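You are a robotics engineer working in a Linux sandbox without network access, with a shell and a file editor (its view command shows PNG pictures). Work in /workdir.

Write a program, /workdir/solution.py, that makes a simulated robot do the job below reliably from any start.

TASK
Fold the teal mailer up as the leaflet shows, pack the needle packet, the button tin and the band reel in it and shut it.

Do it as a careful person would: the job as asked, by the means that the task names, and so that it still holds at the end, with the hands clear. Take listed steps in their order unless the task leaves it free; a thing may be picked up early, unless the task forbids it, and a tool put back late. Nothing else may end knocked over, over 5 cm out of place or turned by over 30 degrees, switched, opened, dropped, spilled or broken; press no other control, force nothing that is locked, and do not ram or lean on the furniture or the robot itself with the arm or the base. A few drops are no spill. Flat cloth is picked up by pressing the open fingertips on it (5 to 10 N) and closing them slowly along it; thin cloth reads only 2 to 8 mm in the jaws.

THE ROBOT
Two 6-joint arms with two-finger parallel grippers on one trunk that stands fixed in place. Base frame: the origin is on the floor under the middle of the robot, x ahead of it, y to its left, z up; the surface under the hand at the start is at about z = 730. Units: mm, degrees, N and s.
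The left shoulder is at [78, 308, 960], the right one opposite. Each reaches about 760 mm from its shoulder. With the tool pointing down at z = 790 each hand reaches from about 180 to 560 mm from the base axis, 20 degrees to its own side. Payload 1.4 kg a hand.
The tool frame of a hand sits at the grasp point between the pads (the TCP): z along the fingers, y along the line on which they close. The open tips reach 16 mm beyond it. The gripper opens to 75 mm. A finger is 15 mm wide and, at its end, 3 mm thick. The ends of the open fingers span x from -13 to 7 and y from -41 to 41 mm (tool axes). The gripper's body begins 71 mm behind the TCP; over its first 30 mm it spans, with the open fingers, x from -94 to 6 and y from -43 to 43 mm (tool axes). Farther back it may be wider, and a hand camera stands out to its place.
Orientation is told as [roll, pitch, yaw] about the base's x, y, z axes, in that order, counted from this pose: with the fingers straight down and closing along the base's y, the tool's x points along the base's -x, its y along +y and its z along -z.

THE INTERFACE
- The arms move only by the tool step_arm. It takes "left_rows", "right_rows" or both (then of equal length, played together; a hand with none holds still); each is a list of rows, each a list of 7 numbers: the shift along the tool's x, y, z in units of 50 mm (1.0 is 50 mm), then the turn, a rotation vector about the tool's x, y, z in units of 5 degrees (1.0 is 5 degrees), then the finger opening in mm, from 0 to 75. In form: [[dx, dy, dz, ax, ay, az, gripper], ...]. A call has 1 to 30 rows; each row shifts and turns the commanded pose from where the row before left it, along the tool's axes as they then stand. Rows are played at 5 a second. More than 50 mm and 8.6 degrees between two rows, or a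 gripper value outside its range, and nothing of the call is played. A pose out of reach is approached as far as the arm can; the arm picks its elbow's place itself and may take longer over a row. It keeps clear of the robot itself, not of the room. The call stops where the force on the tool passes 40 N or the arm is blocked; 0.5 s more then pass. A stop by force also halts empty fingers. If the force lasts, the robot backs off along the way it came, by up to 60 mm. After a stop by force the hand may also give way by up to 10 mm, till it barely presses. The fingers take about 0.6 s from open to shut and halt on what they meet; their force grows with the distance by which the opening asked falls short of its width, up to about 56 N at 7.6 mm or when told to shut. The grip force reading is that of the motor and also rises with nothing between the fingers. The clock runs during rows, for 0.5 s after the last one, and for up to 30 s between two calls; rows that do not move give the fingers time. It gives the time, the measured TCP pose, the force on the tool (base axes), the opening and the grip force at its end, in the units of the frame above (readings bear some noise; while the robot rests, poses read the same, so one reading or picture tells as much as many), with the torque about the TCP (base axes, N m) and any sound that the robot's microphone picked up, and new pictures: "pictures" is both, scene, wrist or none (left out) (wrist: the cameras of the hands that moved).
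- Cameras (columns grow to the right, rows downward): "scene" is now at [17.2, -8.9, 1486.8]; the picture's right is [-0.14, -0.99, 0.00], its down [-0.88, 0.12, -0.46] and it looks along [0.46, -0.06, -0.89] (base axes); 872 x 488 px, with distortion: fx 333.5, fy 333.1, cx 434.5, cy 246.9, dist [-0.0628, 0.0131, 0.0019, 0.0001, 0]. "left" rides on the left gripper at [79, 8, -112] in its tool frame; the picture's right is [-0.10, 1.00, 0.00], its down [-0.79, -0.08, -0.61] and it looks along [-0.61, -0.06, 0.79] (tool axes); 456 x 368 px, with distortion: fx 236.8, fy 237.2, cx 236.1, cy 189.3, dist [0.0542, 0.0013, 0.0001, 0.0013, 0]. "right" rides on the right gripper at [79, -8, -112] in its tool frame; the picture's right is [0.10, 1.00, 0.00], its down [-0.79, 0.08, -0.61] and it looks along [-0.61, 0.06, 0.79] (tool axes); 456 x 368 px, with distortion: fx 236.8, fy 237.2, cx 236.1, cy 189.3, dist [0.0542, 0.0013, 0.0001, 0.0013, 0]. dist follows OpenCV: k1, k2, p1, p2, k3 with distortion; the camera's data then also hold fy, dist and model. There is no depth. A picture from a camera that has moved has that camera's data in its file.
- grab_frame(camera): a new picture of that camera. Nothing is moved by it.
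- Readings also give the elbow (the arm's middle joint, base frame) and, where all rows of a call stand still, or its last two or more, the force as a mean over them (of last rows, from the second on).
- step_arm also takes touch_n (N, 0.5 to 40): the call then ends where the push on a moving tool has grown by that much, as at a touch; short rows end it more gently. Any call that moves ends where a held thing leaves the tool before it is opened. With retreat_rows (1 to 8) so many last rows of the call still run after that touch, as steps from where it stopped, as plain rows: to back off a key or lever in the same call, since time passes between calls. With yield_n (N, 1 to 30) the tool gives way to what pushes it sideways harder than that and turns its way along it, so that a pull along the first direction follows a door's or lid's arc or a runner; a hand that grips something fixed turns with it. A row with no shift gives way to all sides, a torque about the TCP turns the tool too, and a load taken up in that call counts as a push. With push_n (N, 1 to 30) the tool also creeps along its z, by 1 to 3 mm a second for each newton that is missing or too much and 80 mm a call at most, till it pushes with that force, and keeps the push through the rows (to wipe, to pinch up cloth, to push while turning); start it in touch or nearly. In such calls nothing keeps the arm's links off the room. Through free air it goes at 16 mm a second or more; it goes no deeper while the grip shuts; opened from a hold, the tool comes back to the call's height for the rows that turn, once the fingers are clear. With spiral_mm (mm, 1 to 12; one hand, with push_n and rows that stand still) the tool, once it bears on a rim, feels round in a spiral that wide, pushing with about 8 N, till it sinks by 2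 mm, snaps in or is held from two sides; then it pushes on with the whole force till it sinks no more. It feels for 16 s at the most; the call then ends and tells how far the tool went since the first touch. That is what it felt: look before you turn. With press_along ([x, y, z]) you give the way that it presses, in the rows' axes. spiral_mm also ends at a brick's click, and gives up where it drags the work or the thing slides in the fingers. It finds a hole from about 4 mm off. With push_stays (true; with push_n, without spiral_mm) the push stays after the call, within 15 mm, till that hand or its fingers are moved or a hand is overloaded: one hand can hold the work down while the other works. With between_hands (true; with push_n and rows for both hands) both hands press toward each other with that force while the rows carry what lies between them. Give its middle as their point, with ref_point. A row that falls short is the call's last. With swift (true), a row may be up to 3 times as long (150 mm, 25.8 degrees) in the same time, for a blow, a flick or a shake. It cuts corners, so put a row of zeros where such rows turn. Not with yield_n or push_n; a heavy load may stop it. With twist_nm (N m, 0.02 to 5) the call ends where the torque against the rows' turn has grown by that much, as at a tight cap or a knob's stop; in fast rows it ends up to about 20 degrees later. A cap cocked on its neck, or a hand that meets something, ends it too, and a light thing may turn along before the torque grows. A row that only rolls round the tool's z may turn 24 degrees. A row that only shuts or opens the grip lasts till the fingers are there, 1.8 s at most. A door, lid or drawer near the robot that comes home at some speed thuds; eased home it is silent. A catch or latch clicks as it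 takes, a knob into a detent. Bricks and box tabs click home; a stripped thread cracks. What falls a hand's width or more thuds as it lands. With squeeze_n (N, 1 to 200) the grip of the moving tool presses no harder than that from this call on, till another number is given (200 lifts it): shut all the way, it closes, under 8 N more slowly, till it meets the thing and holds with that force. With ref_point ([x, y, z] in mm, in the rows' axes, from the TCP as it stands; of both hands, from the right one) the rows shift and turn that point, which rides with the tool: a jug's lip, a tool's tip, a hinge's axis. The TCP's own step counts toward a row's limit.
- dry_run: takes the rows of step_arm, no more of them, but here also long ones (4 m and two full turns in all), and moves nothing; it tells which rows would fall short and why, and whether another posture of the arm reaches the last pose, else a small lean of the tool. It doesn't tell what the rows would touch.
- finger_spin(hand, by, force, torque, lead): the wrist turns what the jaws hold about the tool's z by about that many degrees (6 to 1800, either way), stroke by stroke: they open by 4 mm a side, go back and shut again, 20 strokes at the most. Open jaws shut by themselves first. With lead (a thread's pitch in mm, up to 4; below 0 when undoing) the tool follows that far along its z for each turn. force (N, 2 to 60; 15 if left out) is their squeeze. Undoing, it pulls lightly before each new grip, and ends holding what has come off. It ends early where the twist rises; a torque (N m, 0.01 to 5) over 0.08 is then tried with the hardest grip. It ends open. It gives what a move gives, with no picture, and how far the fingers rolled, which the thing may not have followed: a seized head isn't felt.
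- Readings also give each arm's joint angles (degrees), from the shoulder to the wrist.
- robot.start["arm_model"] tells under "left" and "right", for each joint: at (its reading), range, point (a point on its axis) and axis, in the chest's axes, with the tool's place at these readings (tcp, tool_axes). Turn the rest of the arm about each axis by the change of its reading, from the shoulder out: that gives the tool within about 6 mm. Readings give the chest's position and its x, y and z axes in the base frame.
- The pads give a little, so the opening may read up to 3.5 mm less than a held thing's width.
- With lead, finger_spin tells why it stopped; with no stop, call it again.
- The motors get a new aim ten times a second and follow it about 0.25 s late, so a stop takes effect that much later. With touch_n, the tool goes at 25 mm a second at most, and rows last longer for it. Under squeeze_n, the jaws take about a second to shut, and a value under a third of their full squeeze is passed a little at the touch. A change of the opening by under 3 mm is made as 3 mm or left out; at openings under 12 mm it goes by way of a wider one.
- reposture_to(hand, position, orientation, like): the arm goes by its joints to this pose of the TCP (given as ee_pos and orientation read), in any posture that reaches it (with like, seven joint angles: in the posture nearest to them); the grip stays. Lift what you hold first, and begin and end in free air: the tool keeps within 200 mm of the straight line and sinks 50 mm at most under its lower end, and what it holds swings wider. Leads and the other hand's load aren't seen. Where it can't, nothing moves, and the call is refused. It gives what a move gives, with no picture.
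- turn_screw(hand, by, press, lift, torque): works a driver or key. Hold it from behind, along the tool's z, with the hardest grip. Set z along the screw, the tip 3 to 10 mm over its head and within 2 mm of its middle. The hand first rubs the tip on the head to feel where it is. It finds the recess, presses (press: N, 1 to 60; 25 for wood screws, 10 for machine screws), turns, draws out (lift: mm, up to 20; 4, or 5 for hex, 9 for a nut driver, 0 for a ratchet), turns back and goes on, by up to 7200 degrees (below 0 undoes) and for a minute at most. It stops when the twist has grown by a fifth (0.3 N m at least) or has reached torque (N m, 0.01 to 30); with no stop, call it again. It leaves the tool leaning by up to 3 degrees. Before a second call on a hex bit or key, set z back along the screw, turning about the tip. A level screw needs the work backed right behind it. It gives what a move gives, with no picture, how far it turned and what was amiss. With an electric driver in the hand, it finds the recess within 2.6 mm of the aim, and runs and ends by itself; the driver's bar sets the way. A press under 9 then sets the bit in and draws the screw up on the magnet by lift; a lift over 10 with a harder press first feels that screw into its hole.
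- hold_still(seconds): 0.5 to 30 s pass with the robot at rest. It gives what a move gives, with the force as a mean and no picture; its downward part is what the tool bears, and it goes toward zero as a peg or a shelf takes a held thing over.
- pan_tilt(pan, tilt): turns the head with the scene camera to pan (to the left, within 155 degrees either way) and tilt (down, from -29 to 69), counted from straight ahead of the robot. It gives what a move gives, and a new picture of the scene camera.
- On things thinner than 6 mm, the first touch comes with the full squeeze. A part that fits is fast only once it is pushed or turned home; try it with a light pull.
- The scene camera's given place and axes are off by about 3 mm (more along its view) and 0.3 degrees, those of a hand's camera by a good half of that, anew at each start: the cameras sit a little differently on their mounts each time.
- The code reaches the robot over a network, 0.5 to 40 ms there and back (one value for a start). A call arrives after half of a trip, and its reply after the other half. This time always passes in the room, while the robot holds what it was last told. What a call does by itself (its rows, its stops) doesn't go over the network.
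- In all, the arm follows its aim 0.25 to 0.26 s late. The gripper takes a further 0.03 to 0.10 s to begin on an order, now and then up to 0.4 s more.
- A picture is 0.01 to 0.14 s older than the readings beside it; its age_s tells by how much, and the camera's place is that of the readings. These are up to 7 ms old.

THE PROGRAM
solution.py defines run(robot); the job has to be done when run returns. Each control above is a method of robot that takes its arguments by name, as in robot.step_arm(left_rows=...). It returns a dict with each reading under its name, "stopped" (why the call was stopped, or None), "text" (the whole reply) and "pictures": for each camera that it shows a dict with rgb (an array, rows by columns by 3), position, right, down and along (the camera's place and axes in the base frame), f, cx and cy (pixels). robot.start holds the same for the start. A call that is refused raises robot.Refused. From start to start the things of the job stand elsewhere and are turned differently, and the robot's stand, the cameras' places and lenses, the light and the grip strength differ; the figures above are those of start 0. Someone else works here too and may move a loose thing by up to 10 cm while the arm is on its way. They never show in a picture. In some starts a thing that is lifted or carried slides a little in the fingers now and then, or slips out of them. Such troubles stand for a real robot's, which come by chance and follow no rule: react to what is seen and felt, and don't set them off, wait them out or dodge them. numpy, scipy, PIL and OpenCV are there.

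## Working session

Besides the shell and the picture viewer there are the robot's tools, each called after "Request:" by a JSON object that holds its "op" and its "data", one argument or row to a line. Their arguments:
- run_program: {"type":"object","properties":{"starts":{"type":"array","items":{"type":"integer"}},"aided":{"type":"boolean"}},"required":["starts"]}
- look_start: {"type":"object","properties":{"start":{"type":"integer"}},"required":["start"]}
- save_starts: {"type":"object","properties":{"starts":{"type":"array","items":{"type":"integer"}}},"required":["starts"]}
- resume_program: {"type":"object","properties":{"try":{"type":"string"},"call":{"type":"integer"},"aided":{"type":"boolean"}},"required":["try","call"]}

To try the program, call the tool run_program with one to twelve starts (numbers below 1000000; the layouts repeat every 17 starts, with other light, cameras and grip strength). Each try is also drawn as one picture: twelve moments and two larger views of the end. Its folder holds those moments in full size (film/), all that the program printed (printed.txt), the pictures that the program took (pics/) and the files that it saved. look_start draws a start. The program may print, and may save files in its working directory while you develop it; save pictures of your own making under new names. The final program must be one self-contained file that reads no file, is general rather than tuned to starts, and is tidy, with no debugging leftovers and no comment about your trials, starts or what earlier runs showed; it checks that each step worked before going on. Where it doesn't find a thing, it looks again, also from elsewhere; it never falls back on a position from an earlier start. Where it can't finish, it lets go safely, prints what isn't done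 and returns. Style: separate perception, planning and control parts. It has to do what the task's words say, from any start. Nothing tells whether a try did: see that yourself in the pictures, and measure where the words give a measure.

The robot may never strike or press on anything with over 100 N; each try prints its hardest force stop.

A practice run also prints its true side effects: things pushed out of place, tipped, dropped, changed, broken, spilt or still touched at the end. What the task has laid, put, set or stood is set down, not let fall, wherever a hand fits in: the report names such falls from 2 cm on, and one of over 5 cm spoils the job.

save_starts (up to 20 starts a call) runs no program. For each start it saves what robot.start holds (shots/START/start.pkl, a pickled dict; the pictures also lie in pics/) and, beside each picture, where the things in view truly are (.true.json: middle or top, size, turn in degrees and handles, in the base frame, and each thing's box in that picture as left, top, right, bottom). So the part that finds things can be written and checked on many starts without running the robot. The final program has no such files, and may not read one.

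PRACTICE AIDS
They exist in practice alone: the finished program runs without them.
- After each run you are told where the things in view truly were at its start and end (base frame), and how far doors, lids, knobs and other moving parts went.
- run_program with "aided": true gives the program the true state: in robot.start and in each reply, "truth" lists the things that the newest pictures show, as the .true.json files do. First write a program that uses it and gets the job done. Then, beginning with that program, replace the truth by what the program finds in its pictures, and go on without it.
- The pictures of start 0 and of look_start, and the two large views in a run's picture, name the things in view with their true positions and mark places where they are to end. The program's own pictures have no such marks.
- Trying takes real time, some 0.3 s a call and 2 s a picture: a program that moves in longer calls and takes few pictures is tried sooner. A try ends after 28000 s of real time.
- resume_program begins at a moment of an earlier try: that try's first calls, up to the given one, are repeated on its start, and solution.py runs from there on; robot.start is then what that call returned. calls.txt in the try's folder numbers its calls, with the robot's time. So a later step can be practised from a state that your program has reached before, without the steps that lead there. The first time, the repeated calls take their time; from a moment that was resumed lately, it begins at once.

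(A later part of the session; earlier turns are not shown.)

View /tmp/a.png

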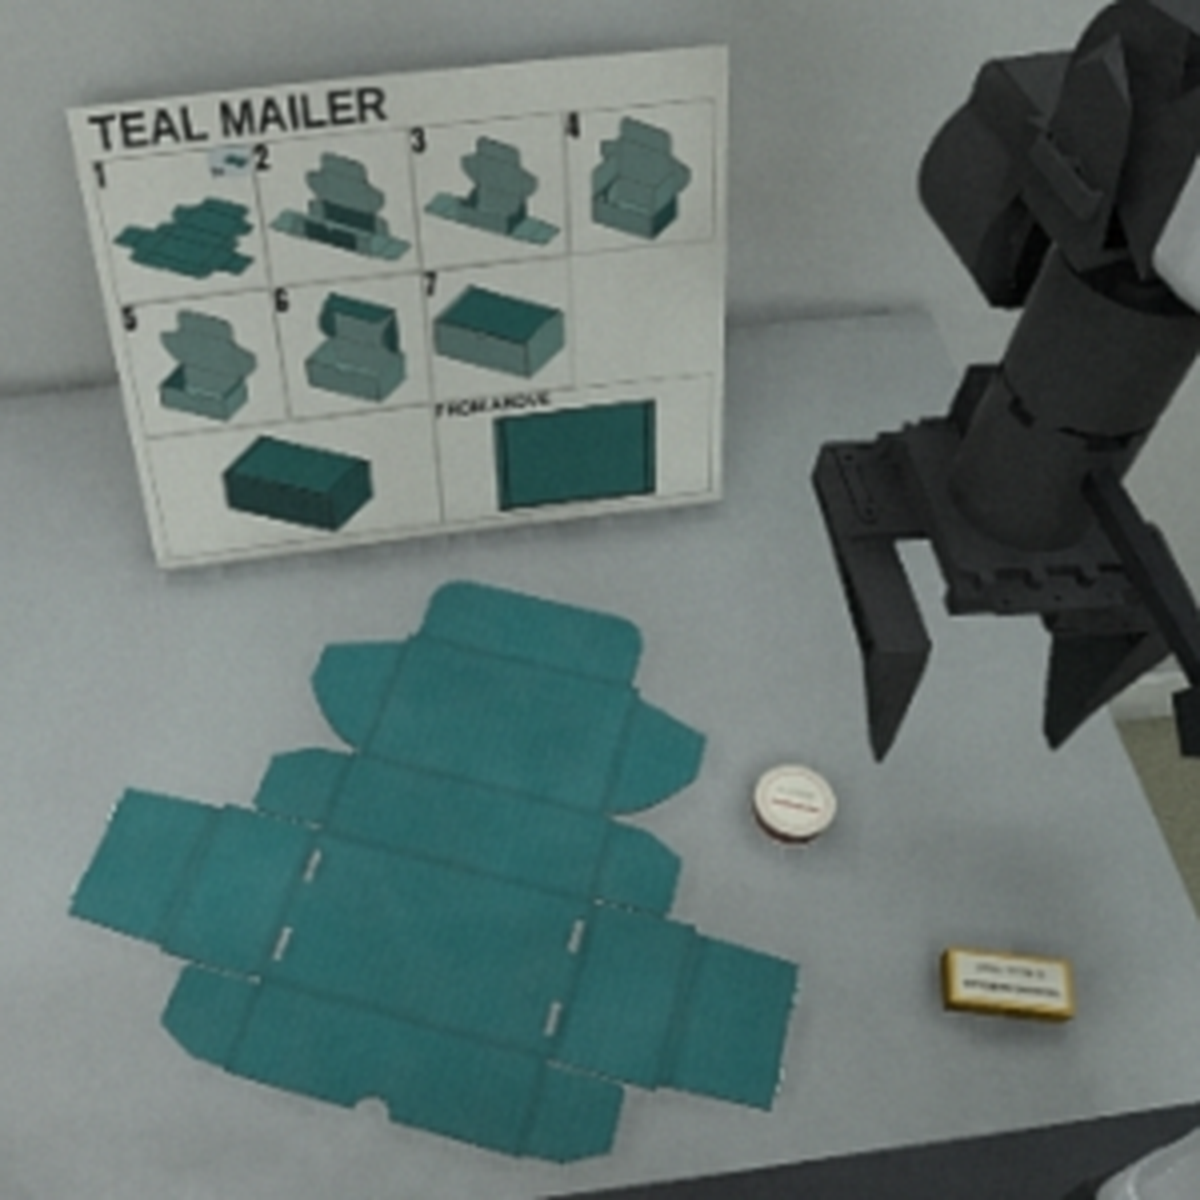

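View /tmp/m0.png

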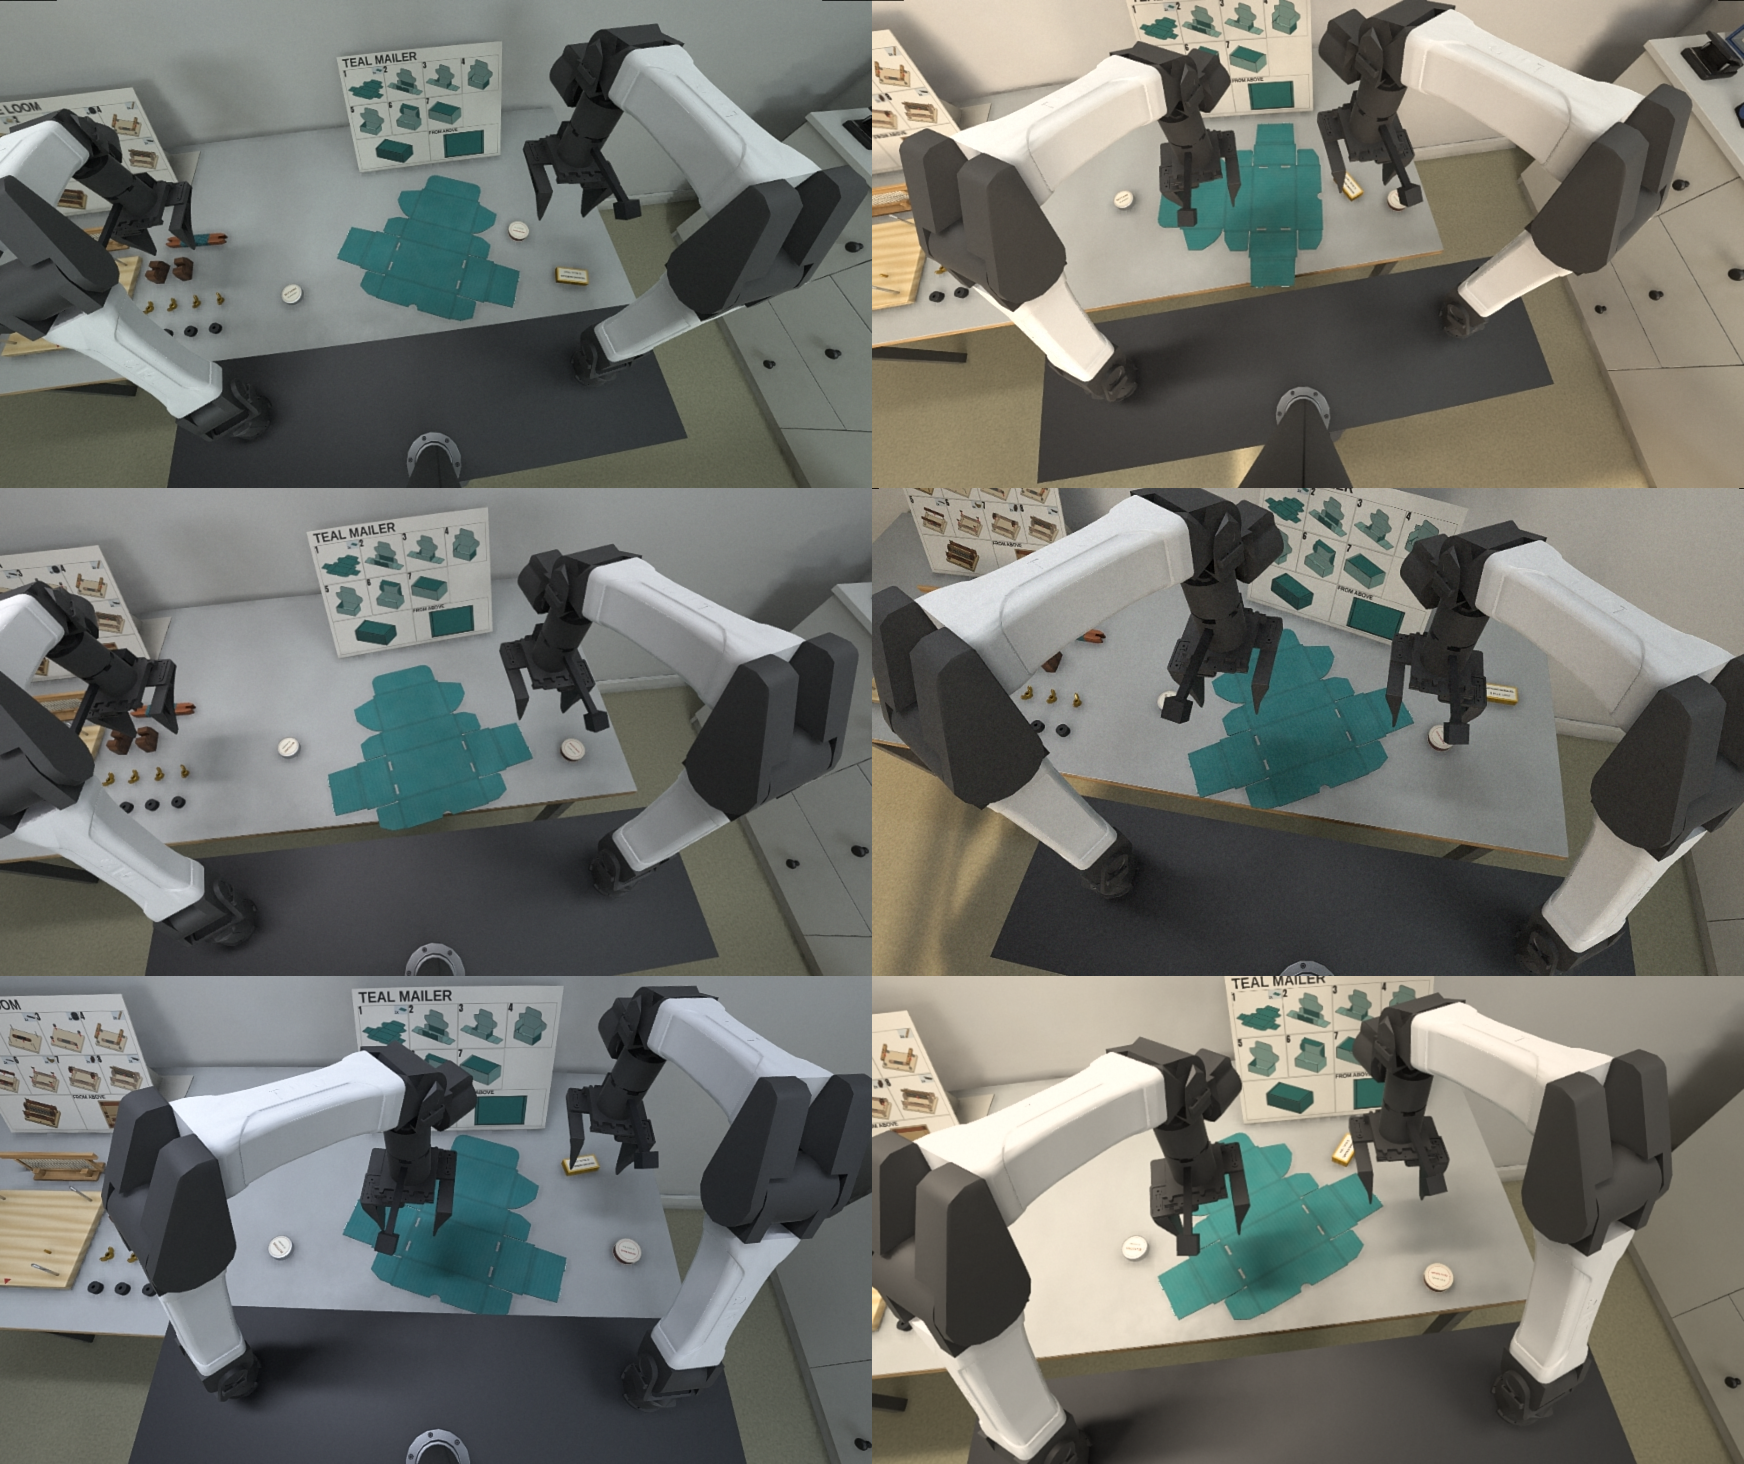

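View /tmp/m1.png

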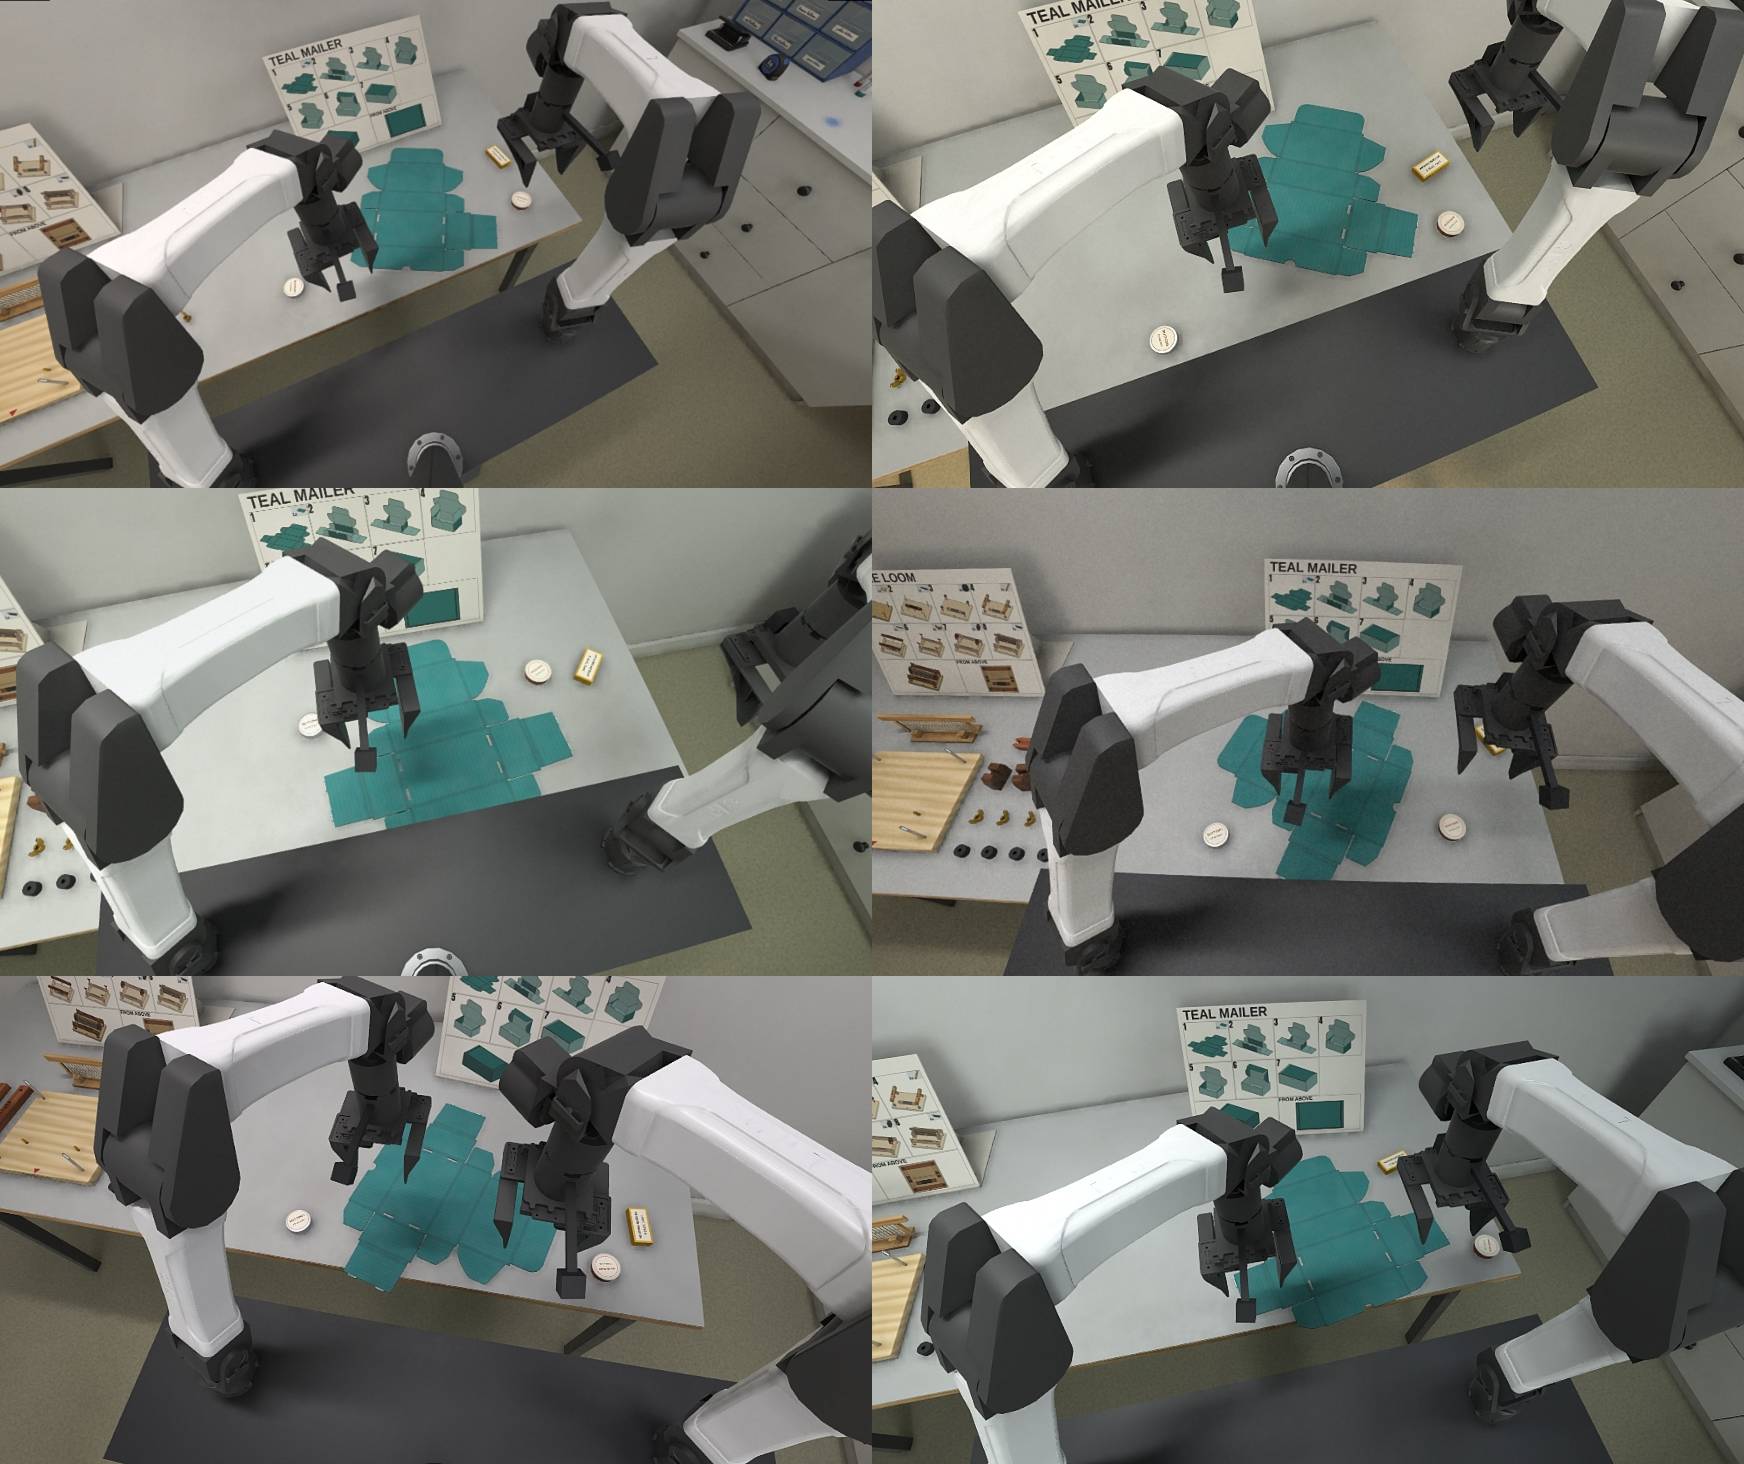

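View /tmp/m2.png

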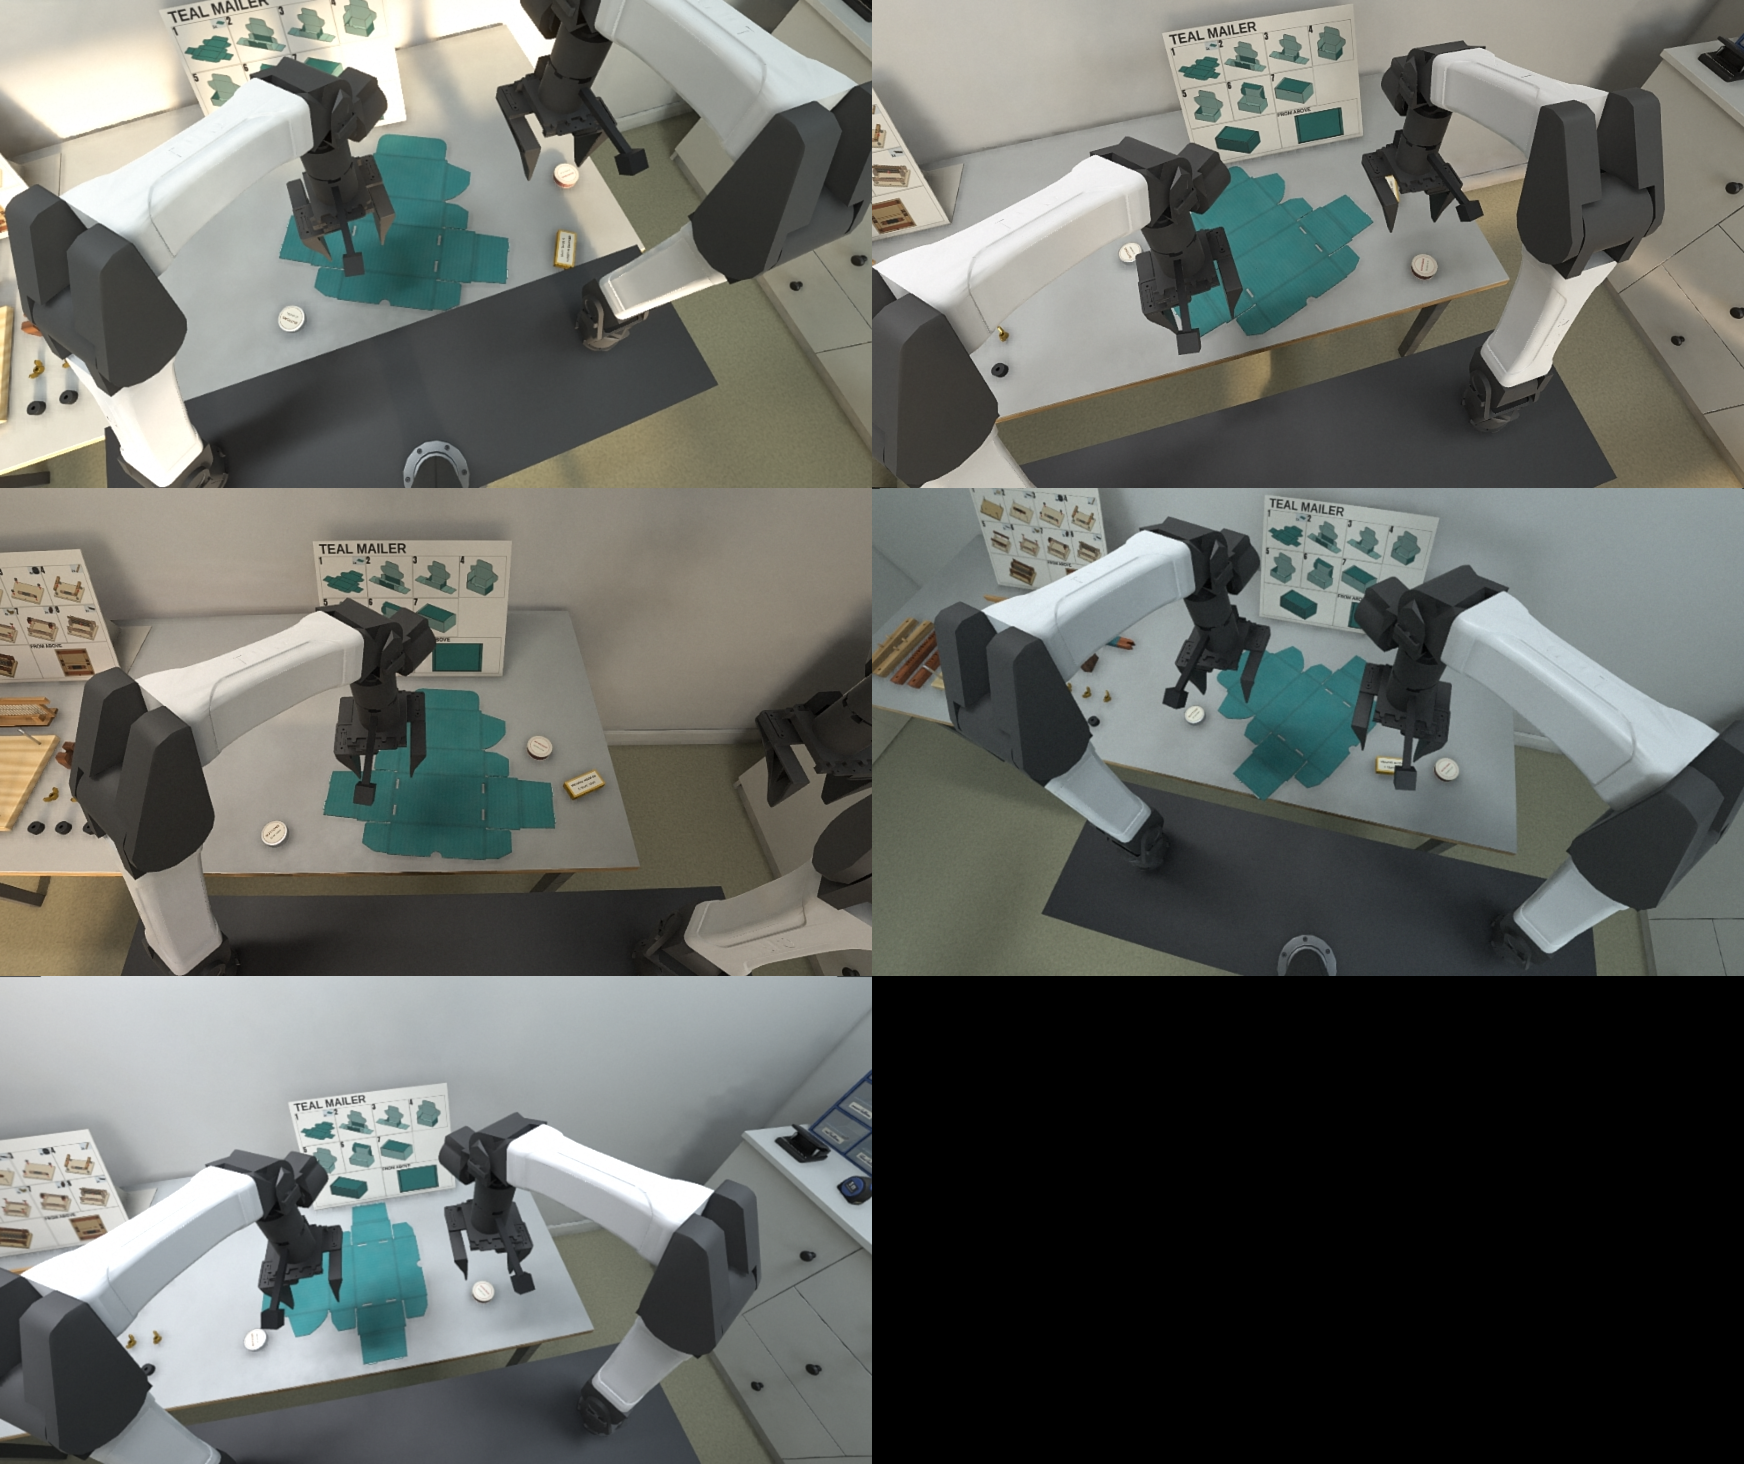

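```bash
cd /workdir; python3 -c "
import json,pickle
for i in range(17):
    T={}
    for c in ['scene','left','right']:
        for t in json.load(open(f'shots/{i}/pics/000_{c}.true.json'))['things']:
            T.setdefault(t['name'],t)
    d=pickle.load(open(f'shots/{i}/start.pkl','rb'))
    print(i,d['chest position'],d['head pan, tilt'],d['pictures']['scene']['position'],round(d['pictures']['scene']['f']))
    for n in ['teal mailer','needle packet','button tin','band reel']:
        t=T.get(n)
        print('   ',n,t and (t['centre'],t['size'],t['yaw']), end='')
    print()
    print('    ',[n for n in T if 'mailer' in n])
"
```

```text
0 [0.1, -0.0, 959.9] [-8.0, 62.4] [  17.2   -8.9 1486.8] 334
    teal mailer ([361.0, -40.0, 731.0], [186.0, 108.0, 3.0], -114.0)    needle packet ([279.0, -385.0, 738.0], [75.0, 36.0, 16.0], 75.0)    button tin ([325.0, 289.0, 738.0], [50.0, 50.0, 16.0], -62.0)    band reel ([420.0, -286.0, 738.0], [52.0, 52.0, 16.0], 69.0)
     ['teal mailer', 'teal mailer inside', 'teal mailer right inner wall', 'teal mailer right wall top']
1 [0.0, -0.1, 960.2] [-9.7, 68.8] [   9.1   -9.4 1480.2] 350
    teal mailer ([434.0, -9.0, 731.0], [186.0, 108.0, 3.0], -9.0)    needle packet ([430.0, -194.0, 738.0], [75.0, 36.0, 16.0], 24.0)    button tin ([486.0, 353.0, 738.0], [50.0, 50.0, 16.0], -67.0)    band reel ([370.0, -304.0, 738.0], [52.0, 52.0, 16.0], -153.0)
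     ['teal mailer', 'teal mailer inside', 'teal mailer left back ear', 'teal mailer left lid wing', 'teal mailer left outer wall', 'teal mailer left wall top', 'teal mailer left inner wall', 'teal mailer back wall', 'teal mailer lid', 'teal mailer left front ear', 'teal mailer tuck flap', 'teal mailer front wall', 'teal mailer right back ear']
2 [0.2, 0.0, 960.1] [-6.9, 62.2] [  17.6   -7.8 1487. ] 370
    teal mailer ([339.0, -37.0, 731.0], [186.0, 108.0, 3.0], -79.0)    needle packet ([525.0, -409.0, 738.0], [75.0, 36.0, 16.0], 55.0)    button tin ([419.0, 280.0, 738.0], [50.0, 50.0, 16.0], 139.0)    band reel ([338.0, -358.0, 738.0], [52.0, 52.0, 16.0], -151.0)
     ['teal mailer', 'teal mailer inside', 'teal mailer right inner wall', 'teal mailer right wall top', 'teal mailer right front ear', 'teal mailer right outer wall']
3 [0.1, -0.1, 960.0] [9.8, 63.1] [  16.1   10.7 1486. ] 423
    teal mailer ([383.0, 81.0, 731.0], [186.0, 108.0, 3.0], -59.0)    needle packet ([554.0, -309.0, 738.0], [75.0, 36.0, 16.0], -90.0)    button tin ([416.0, 369.0, 738.0], [50.0, 50.0, 16.0], 20.0)    band reel ([426.0, -190.0, 738.0], [52.0, 52.0, 16.0], 31.0)
     ['teal mailer', 'teal mailer inside', 'teal mailer right front ear', 'teal mailer left outer wall', 'teal mailer left front ear', 'teal mailer front wall', 'teal mailer left wall top', 'teal mailer right outer wall', 'teal mailer right wall top', 'teal mailer left inner wall', 'teal mailer right inner wall', 'teal mailer left back ear', 'teal mailer back wall']
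4 [-0.2, 0.1, 960.0] [1.7, 64.3] [  15.6    1.9 1484.8] 401
    teal mailer ([330.0, -22.0, 731.0], [186.0, 108.0, 3.0], -107.0)    needle packet ([533.0, -307.0, 738.0], [75.0, 36.0, 16.0], 104.0)    button tin ([312.0, 326.0, 738.0], [50.0, 50.0, 16.0], 47.0)    band reel ([325.0, -375.0, 738.0], [52.0, 52.0, 16.0], 74.0)
     ['teal mailer', 'teal mailer inside', 'teal mailer front wall', 'teal mailer left front ear', 'teal mailer right back ear', 'teal mailer left outer wall', 'teal mailer right lid wing', 'teal mailer right inner wall', 'teal mailer left wall top', 'teal mailer right wall top', 'teal mailer right outer wall', 'teal mailer left inner wall', 'teal mailer right front ear']
5 [0.0, -0.1, 960.0] [-7.2, 61.0] [  19.    -8.3 1488.5] 435
    teal mailer ([407.0, 6.0, 731.0], [186.0, 108.0, 3.0], -65.0)    needle packet ([602.0, -167.0, 738.0], [75.0, 36.0, 16.0], 145.0)    button tin ([417.0, 273.0, 738.0], [50.0, 50.0, 16.0], 78.0)    band reel ([289.0, -284.0, 738.0], [52.0, 52.0, 16.0], -112.0)
     ['teal mailer', 'teal mailer inside', 'teal mailer left outer wall', 'teal mailer left front ear', 'teal mailer right front ear', 'teal mailer left wall top', 'teal mailer left inner wall', 'teal mailer front wall', 'teal mailer left back ear', 'teal mailer right wall top', 'teal mailer right outer wall', 'teal mailer right inner wall', 'teal mailer back wall']
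6 [0.1, -0.0, 959.8] [-24.3, 62.6] [  12.   -26.1 1486.6] 339
    teal mailer ([444.0, -151.0, 731.0], [186.0, 108.0, 3.0], -117.0)    needle packet ([560.0, -476.0, 738.0], [75.0, 36.0, 16.0], -171.0)    button tin ([403.0, 163.0, 738.0], [50.0, 50.0, 16.0], 164.0)    band reel ([397.0, -455.0, 738.0], [52.0, 52.0, 16.0], -138.0)
     ['teal mailer', 'teal mailer inside', 'teal mailer left front ear', 'teal mailer front wall', 'teal mailer right inner wall', 'teal mailer right wall top', 'teal mailer right outer wall', 'teal mailer left outer wall', 'teal mailer right front ear', 'teal mailer left wall top', 'teal mailer left inner wall', 'teal mailer right back ear', 'teal mailer left back ear']
7 [-0.2, 0.1, 959.9] [-20.1, 66.2] [   9.6  -20.3 1482.8] 423
    teal mailer ([401.0, -153.0, 731.0], [186.0, 108.0, 3.0], -123.0)    needle packet ([411.0, -442.0, 738.0], [75.0, 36.0, 16.0], -73.0)    button tin ([241.0, 167.0, 738.0], [50.0, 50.0, 16.0], -178.0)    band reel ([273.0, -414.0, 738.0], [52.0, 52.0, 16.0], -67.0)
     ['teal mailer', 'teal mailer inside', 'teal mailer front wall', 'teal mailer left front ear', 'teal mailer right inner wall', 'teal mailer right wall top', 'teal mailer right back ear', 'teal mailer right front ear', 'teal mailer left outer wall', 'teal mailer right outer wall', 'teal mailer right lid wing', 'teal mailer left wall top', 'teal mailer left inner wall']
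8 [-0.0, 0.1, 959.9] [-12.2, 65.3] [  12.9  -12.7 1483.7] 439
    teal mailer ([282.0, -100.0, 731.0], [186.0, 108.0, 3.0], -85.0)    needle packet ([429.0, -424.0, 738.0], [75.0, 36.0, 16.0], 140.0)    button tin ([415.0, 138.0, 738.0], [50.0, 50.0, 16.0], -82.0)    band reel ([437.0, -317.0, 738.0], [52.0, 52.0, 16.0], -65.0)
     ['teal mailer', 'teal mailer inside', 'teal mailer left outer wall', 'teal mailer left wall top', 'teal mailer left inner wall', 'teal mailer left back ear', 'teal mailer left front ear', 'teal mailer back wall', 'teal mailer front wall', 'teal mailer left lid wing', 'teal mailer lid', 'teal mailer right outer wall', 'teal mailer right back ear']
9 [-0.0, -0.0, 959.9] [1.8, 57.5] [  23.4    2.2 1492.5] 398
    teal mailer ([386.0, -69.0, 731.0], [186.0, 108.0, 3.0], -24.0)    needle packet ([507.0, -400.0, 738.0], [75.0, 36.0, 16.0], 28.0)    button tin ([268.0, 185.0, 738.0], [50.0, 50.0, 16.0], -64.0)    band reel ([295.0, -276.0, 738.0], [52.0, 52.0, 16.0], -68.0)
     ['teal mailer', 'teal mailer inside', 'teal mailer left outer wall', 'teal mailer left wall top', 'teal mailer left back ear', 'teal mailer left inner wall', 'teal mailer left front ear', 'teal mailer left lid wing', 'teal mailer back wall', 'teal mailer front wall', 'teal mailer lid', 'teal mailer right front ear', 'teal mailer right back ear']
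10 [0.1, -0.2, 959.9] [9.6, 62.5] [  16.8   10.7 1486.7] 437
    teal mailer ([476.0, 118.0, 731.0], [186.0, 108.0, 3.0], 164.0)    needle packet ([458.0, -315.0, 738.0], [75.0, 36.0, 16.0], 7.0)    button tin ([353.0, 334.0, 738.0], [50.0, 50.0, 16.0], -50.0)    band reel ([359.0, -248.0, 738.0], [52.0, 52.0, 16.0], 102.0)
     ['teal mailer', 'teal mailer inside', 'teal mailer right outer wall', 'teal mailer right wall top', 'teal mailer right inner wall', 'teal mailer right front ear', 'teal mailer right back ear', 'teal mailer front wall', 'teal mailer back wall', 'teal mailer right lid wing', 'teal mailer lid', 'teal mailer tuck flap', 'teal mailer left outer wall']
11 [0.1, -0.1, 960.1] [-12.2, 57.7] [  21.6  -14.7 1492.2] 415
    teal mailer ([388.0, -179.0, 731.0], [186.0, 108.0, 3.0], -81.0)    needle packet ([610.0, -362.0, 738.0], [75.0, 36.0, 16.0], -73.0)    button tin ([549.0, 304.0, 738.0], [50.0, 50.0, 16.0], 123.0)    band reel ([348.0, -476.0, 738.0], [52.0, 52.0, 16.0], 163.0)
     ['teal mailer', 'teal mailer inside', 'teal mailer left inner wall', 'teal mailer left front ear', 'teal mailer left wall top', 'teal mailer left outer wall', 'teal mailer right front ear', 'teal mailer front wall', 'teal mailer left back ear', 'teal mailer right outer wall', 'teal mailer right wall top', 'teal mailer right inner wall', 'teal mailer right back ear']
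12 [0.1, 0.1, 959.9] [-19.6, 66.6] [   9.3  -19.7 1482.3] 412
    teal mailer ([348.0, -52.0, 731.0], [186.0, 108.0, 3.0], -116.0)    needle packet ([230.0, -369.0, 738.0], [75.0, 36.0, 16.0], 148.0)    button tin ([272.0, 168.0, 738.0], [50.0, 50.0, 16.0], 50.0)    band reel ([386.0, -449.0, 738.0], [52.0, 52.0, 16.0], 95.0)
     ['teal mailer', 'teal mailer inside', 'teal mailer front wall', 'teal mailer left front ear', 'teal mailer left outer wall', 'teal mailer right front ear', 'teal mailer left wall top', 'teal mailer right outer wall', 'teal mailer back wall', 'teal mailer left inner wall', 'teal mailer left back ear', 'teal mailer right inner wall', 'teal mailer right wall top']
13 [-0.0, -0.1, 959.9] [-16.0, 58.3] [  19.9  -18.9 1491.5] 422
    teal mailer ([453.0, -81.0, 731.0], [186.0, 108.0, 3.0], -69.0)    needle packet ([558.0, -371.0, 738.0], [75.0, 36.0, 16.0], -16.0)    button tin ([549.0, 211.0, 738.0], [50.0, 50.0, 16.0], 20.0)    band reel ([352.0, -365.0, 738.0], [52.0, 52.0, 16.0], -32.0)
     ['teal mailer', 'teal mailer inside', 'teal mailer left front ear', 'teal mailer right front ear', 'teal mailer left inner wall', 'teal mailer left wall top', 'teal mailer left outer wall', 'teal mailer right wall top', 'teal mailer right outer wall', 'teal mailer right inner wall', 'teal mailer front wall', 'teal mailer left back ear', 'teal mailer right back ear']
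14 [0.0, 0.1, 960.0] [-1.2, 57.0] [ 2.4000e+01 -1.4000e+00  1.4932e+03] 417
    teal mailer ([373.0, -12.0, 731.0], [186.0, 108.0, 3.0], -94.0)    needle packet ([395.0, -305.0, 738.0], [75.0, 36.0, 16.0], -67.0)    button tin ([302.0, 300.0, 738.0], [50.0, 50.0, 16.0], -44.0)    band reel ([483.0, -226.0, 738.0], [52.0, 52.0, 16.0], -127.0)
     ['teal mailer', 'teal mailer inside', 'teal mailer left front ear', 'teal mailer left outer wall', 'teal mailer front wall', 'teal mailer left wall top', 'teal mailer left inner wall', 'teal mailer left back ear', 'teal mailer back wall', 'teal mailer right front ear', 'teal mailer right outer wall', 'teal mailer left lid wing', 'teal mailer lid']
15 [-0.1, -0.2, 960.2] [13.4, 62.7] [  15.8   14.7 1486.5] 364
    teal mailer ([441.0, 94.0, 731.0], [186.0, 108.0, 3.0], -28.0)    needle packet ([361.0, -102.0, 738.0], [75.0, 36.0, 16.0], -83.0)    button tin ([385.0, 377.0, 738.0], [50.0, 50.0, 16.0], -23.0)    band reel ([380.0, -220.0, 738.0], [52.0, 52.0, 16.0], -35.0)
     ['teal mailer', 'teal mailer inside', 'teal mailer left wall top', 'teal mailer left back ear', 'teal mailer left inner wall', 'teal mailer left outer wall', 'teal mailer left lid wing', 'teal mailer left front ear', 'teal mailer back wall', 'teal mailer front wall', 'teal mailer lid', 'teal mailer right front ear', 'teal mailer tuck flap']
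16 [-0.0, -0.1, 960.1] [-10.8, 53.0] [  26.8  -13.9 1498.1] 344
    teal mailer ([475.0, 53.0, 731.0], [186.0, 108.0, 3.0], 1.0)    needle packet ([546.0, -286.0, 738.0], [75.0, 36.0, 16.0], 44.0)    button tin ([342.0, 334.0, 738.0], [50.0, 50.0, 16.0], 12.0)    band reel ([366.0, -197.0, 738.0], [52.0, 52.0, 16.0], -151.0)
     ['teal mailer', 'teal mailer inside', 'teal mailer left back ear', 'teal mailer left wall top', 'teal mailer left inner wall', 'teal mailer left outer wall', 'teal mailer left lid wing', 'teal mailer left front ear', 'teal mailer back wall', 'teal mailer lid', 'teal mailer tuck flap', 'teal mailer front wall', 'teal mailer right back ear']
```

```bash
cd /workdir; cat > /tmp/g.py <<'E'
import json,pickle,numpy as np,collections
A=collections.defaultdict(list)
for i in range(17):
    T={}
    for c in ['scene','left','right']:
        for t in json.load(open(f'shots/{i}/pics/000_{c}.true.json'))['things']:
            T.setdefault(t['name'],t)
    m=T['teal mailer']; a=np.radians(m['yaw']); R=np.array([[np.cos(a),-np.sin(a),0],[np.sin(a),np.cos(a),0],[0,0,1]]); c=np.array(m['centre']);c[2]=730
    for n,t in T.items():
        if 'pivot' in t:
            A[n].append(np.r_[R.T@(t['centre']-c),R.T@(t['pivot']-c),R.T@t['axis'],t['now'],t['shut_open'],R.T@(t['handles'][0]-c) if 'handles' in t else [0,0,0]])
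        if 'top' in t and 'mailer' in n: A[n].append(R.T@(t['top']-c))
np.set_printoptions(precision=1,suppress=True,linewidth=200)
for n in sorted(A): print(n.ljust(32),len(A[n]),np.mean(A[n],0))
E
python3 /tmp/g.py
```

```text
teal mailer back wall            10 [ 0.3 85.7  1.   0.3 54.   1.   1.  -0.   0.   0.  90.   0.   0.   0.   0. ]
teal mailer front wall           15 [ -0.  -85.4   1.    0.  -54.2   1.   -1.    0.    0.    0.   90.    0.    0.    0.    0. ]
teal mailer inside               17 [0.2 4.  3. ]
teal mailer left back ear        12 [-113.7   84.3    1.   -89.7   86.6    1.     0.     1.     0.     0.    90.     0.  -131.8   80.5    1. ]
teal mailer left front ear       14 [-114.   -83.8    1.   -90.1  -86.2    1.     0.     1.     0.     0.    90.     0.  -132.   -80.     1. ]
teal mailer left inner wall      14 [-194.     0.4    1.  -163.     0.3    1.     0.     1.     0.     0.    90.     0.  -217.4    0.4    1. ]
teal mailer left lid wing        6 [-104.7  169.7    1.   -81.3  168.1    1.     0.     1.     0.     0.    90.     0.  -127.3  180.4    1. ]
teal mailer left outer wall      15 [-124.8    0.2    1.   -93.1    0.2    1.     0.     1.     0.     0.    90.     0.     0.     0.     0. ]
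teal mailer left wall top        14 [-159.8    0.4    1.  -156.2    0.4    1.     0.     1.     0.     0.    90.     0.     0.     0.     0. ]
teal mailer lid                  7 [  0.5 169.5   1.    0.3 116.9   1.    1.   -0.    0.    0.   90.    0.    0.    0.    0. ]
teal mailer right back ear       10 [114.   84.    1.   89.9  86.1   1.    0.   -1.    0.    0.   90.    0.  132.   80.1   1. ]
teal mailer right front ear      13 [113.6 -84.5   1.   89.7 -86.6   1.   -0.   -1.    0.    0.   90.    0.  131.8 -80.6   1. ]
teal mailer right inner wall     11 [194.   -0.6   1.  163.1  -0.5   1.   -0.   -1.    0.    0.   90.    0.  217.4  -0.7   1. ]
teal mailer right lid wing       3 [105.6 169.3   1.   82.5 168.    1.   -0.   -1.    0.    0.   90.    0.  128.  180.2   1. ]
teal mailer right outer wall     12 [125.1  -0.5   1.   93.4  -0.3   1.   -0.   -1.    0.    0.   90.    0.    0.    0.    0. ]
teal mailer right wall top       11 [159.8  -0.5   1.  156.4  -0.6   1.   -0.   -1.    0.    0.   90.    0.    0.    0.    0. ]
teal mailer tuck flap            4 [  0.1 249.7   1.    0.1 221.5   1.    1.    0.    0.    0.   90.    0.   -0.  269.5   1. ]
```

Request:
{"op": "look_start", "data": {
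  "start": 14
}}

```text
time: 0.0
left_ee_pos: [326.1, 76.5, 942.4]
left_orientation: [0.3, -0.3, 0.0]
left_wrist_force: [-0.6, 0.7, -0.2]
left_moment: [0.04, -0.02, -0.03]
left_opening: 75.0
left_grasp_force: 0.0
left_joint angles: [36.0, 24.6, 0.0, 83.0, 72.2, 90.4, 36.0]
left_elbow: [165.1, 224.1, 1200.0]
right_ee_pos: [242.2, -484.7, 1007.9]
right_orientation: [-0.6, 0.3, -0.2]
right_wrist_force: [0.2, -0.2, 0.0]
right_moment: [-0.02, -0.02, -0.03]
right_opening: 75.0
right_grasp_force: 0.0
right_joint angles: [-38.9, 4.5, 0.0, 93.6, 81.7, 90.6, -38.7]
right_elbow: [91.9, -325.1, 1223.1]
chest position: [0.0, 0.1, 960.0]
chest axes: [[1.0, 0.0, 0.0], [0.0, 1.0, 0.0], [0.0, 0.0, 1.0]]
head pan, tilt: [-1.2, 57.0]
pictures: runs/002_start14/pics/000_scene.png, runs/002_start14/pics/000_right.png, runs/002_start14/pics/000_left.png
```

```bash
cd /workdir; mkdir -p dev; cat > dev/cam.py <<'E'
import numpy as np, cv2, json, pickle
def proj(p,P):
    P=np.asarray(P,float); d=P-np.asarray(p['position'])
    z=d@np.asarray(p['along']); x=d@np.asarray(p['right'])/z; y=d@np.asarray(p['down'])/z
    k1,k2,p1,p2,k3=p['dist']; r2=x*x+y*y; k=1+k1*r2+k2*r2**2+k3*r2**3
    xd=x*k+2*p1*x*y+p2*(r2+2*x*x); yd=y*k+p1*(r2+2*y*y)+2*p2*x*y
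    return np.stack([p['f']*xd+p['cx'],p['fy']*yd+p['cy']],-1)
def rect(p,c,yaw,x0,x1,y0,y1,s,z=732):
    a=np.radians(yaw); X,Y=np.meshgrid(np.arange(x0,x1,1/s),np.arange(y1,y0,-1/s))
    P=np.stack([c[0]+np.cos(a)*X-np.sin(a)*Y,c[1]+np.sin(a)*X+np.cos(a)*Y,np.full_like(X,z)],-1)
    uv=proj(p,P).astype(np.float32)
    return cv2.remap(p['rgb'],uv[...,0],uv[...,1],cv2.INTER_CUBIC)
E
cat > /tmp/r.py <<'E'
import sys; sys.path.insert(0,'/workdir/dev')
from cam import *
from PIL import Image
for i in [0,2]:
    d=pickle.load(open(f'shots/{i}/start.pkl','rb'))
    m=[t for t in json.load(open(f'shots/{i}/pics/000_scene.true.json'))['things'] if t['name']=='teal mailer'][0]
    im=rect(d['pictures']['scene'],m['centre'],m['yaw'],-250,250,-140,300,2.5)
    im=np.clip(im.astype(float)*1.5,0,255).astype(np.uint8)
    for x in range(-250,250,50):
        cv2.line(im,(int((x+250)*2.5),0),(int((x+250)*2.5),20),(255,0,0),1); cv2.putText(im,str(x),(int((x+250)*2.5),35),0,0.5,(255,0,0))
    for y in range(-100,300,50):
        cv2.line(im,(0,int((300-y)*2.5)),(20,int((300-y)*2.5)),(255,0,0),1); cv2.putText(im,str(y),(22,int((300-y)*2.5)),0,0.5,(255,0,0))
    Image.fromarray(im).save(f'/tmp/r{i}.png')
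E
python3 /tmp/r.py; ls runs runs/*
```

```text
runs:
002_start14

runs/002_start14:
pics
```

View /tmp/r2.png

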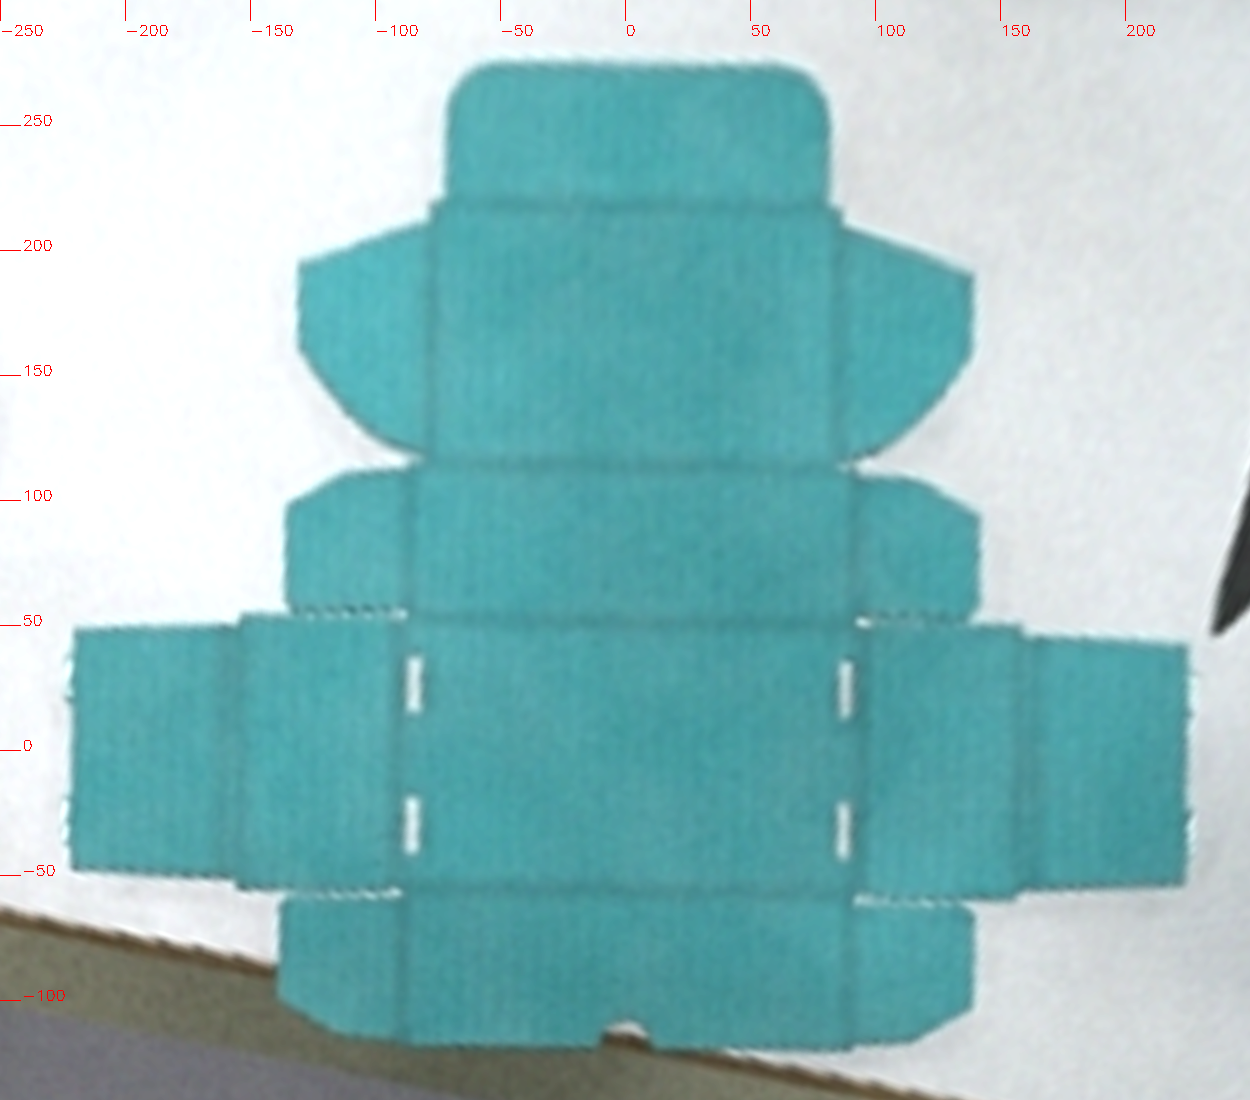

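```bash
cd /workdir; pip list 2>/dev/null | head -40; cat > solution.py <<'E'
import numpy as np, time, os, sys
from scipy.spatial.transform import Rotation as Rot
R0=np.diag([-1.,1,-1])
def Rof(o): return Rot.from_euler('xyz',o,degrees=True).as_matrix()@R0
def show(r,h):
    print(round(r['time'],2),h,r[h+'_ee_pos'],r[h+'_orientation'],r[h+'_wrist_force'],r[h+'_opening'],r[h+'_joint angles'],r['stopped'],round(time.time()%1000,2))
def rows(p,R,q,S,g,step=25,ang=5):
    rv=Rot.from_matrix(R.T@S).as_rotvec(degrees=True)
    n=int(max(1,np.ceil(np.linalg.norm(q-p)/step),np.ceil(np.linalg.norm(rv)/ang)))
    out=[]
    for i in range(n):
        Ri=R@Rot.from_rotvec(rv*i/n,degrees=True).as_matrix()
        out.append([*(Ri.T@(q-p)/n/50),*(rv/n/5),g])
    return out
def run(robot):
    print(os.getcwd(),os.path.exists('/workdir/dev/cam.py'),[a for a in dir(robot) if not a.startswith('_')])
    r=robot.start
    cmd={h:(np.array(r[h+'_ee_pos']),Rof(r[h+'_orientation'])) for h in ('left','right')}
    def go(h,q,o,g=75,**k):
        q=np.array(q,float);S=Rof(o)
        r=robot.step_arm(**{h+'_rows':rows(*cmd[h],q,S,g)},**k); cmd[h]=(q,S)
        print('cmd',q,o); show(r,h); return r
    for i in range(3):
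        r=robot.step_arm(right_rows=[[0,0,0,0,0,0,75]]); show(r,'right')
    print(r['text']); print(r.keys())
    go('right',[350,-200,900],[0,0,0])
    for i in range(2):
        r=robot.step_arm(right_rows=[[0,0,0,0,0,0,75]]); show(r,'right')
    go('right',[350,-200,800],[0,0,0])
    go('right',[350,-200,900],[0,0,0])
    go('right',[350,-100,900],[0,0,0])
    go('right',[350,-200,900],[0,0,0])
    go('right',[450,-200,900],[0,0,0])
    go('right',[350,-200,900],[0,0,0])
    r=go('right',[600,-100,930],[0,-35,0],pictures='both')
    print(r['text']); print(r.get('truth'))
    r=go('right',[620,-100,860],[0,-35,0],pictures='wrist')
    print(robot.dry_run(right_rows=[[0,0,10,0,0,0,75]]))
    go('right',[400,-100,900],[0,0,0])
    r=go('left',[400,120,900],[0,0,0],pictures='both')
    r=go('left',[400,120,900],[0,0,-90],0,pictures='both')
    r=go('right',[400,-100,900],[0,0,90],0,pictures='both')
E
```

```text
(no output)
```

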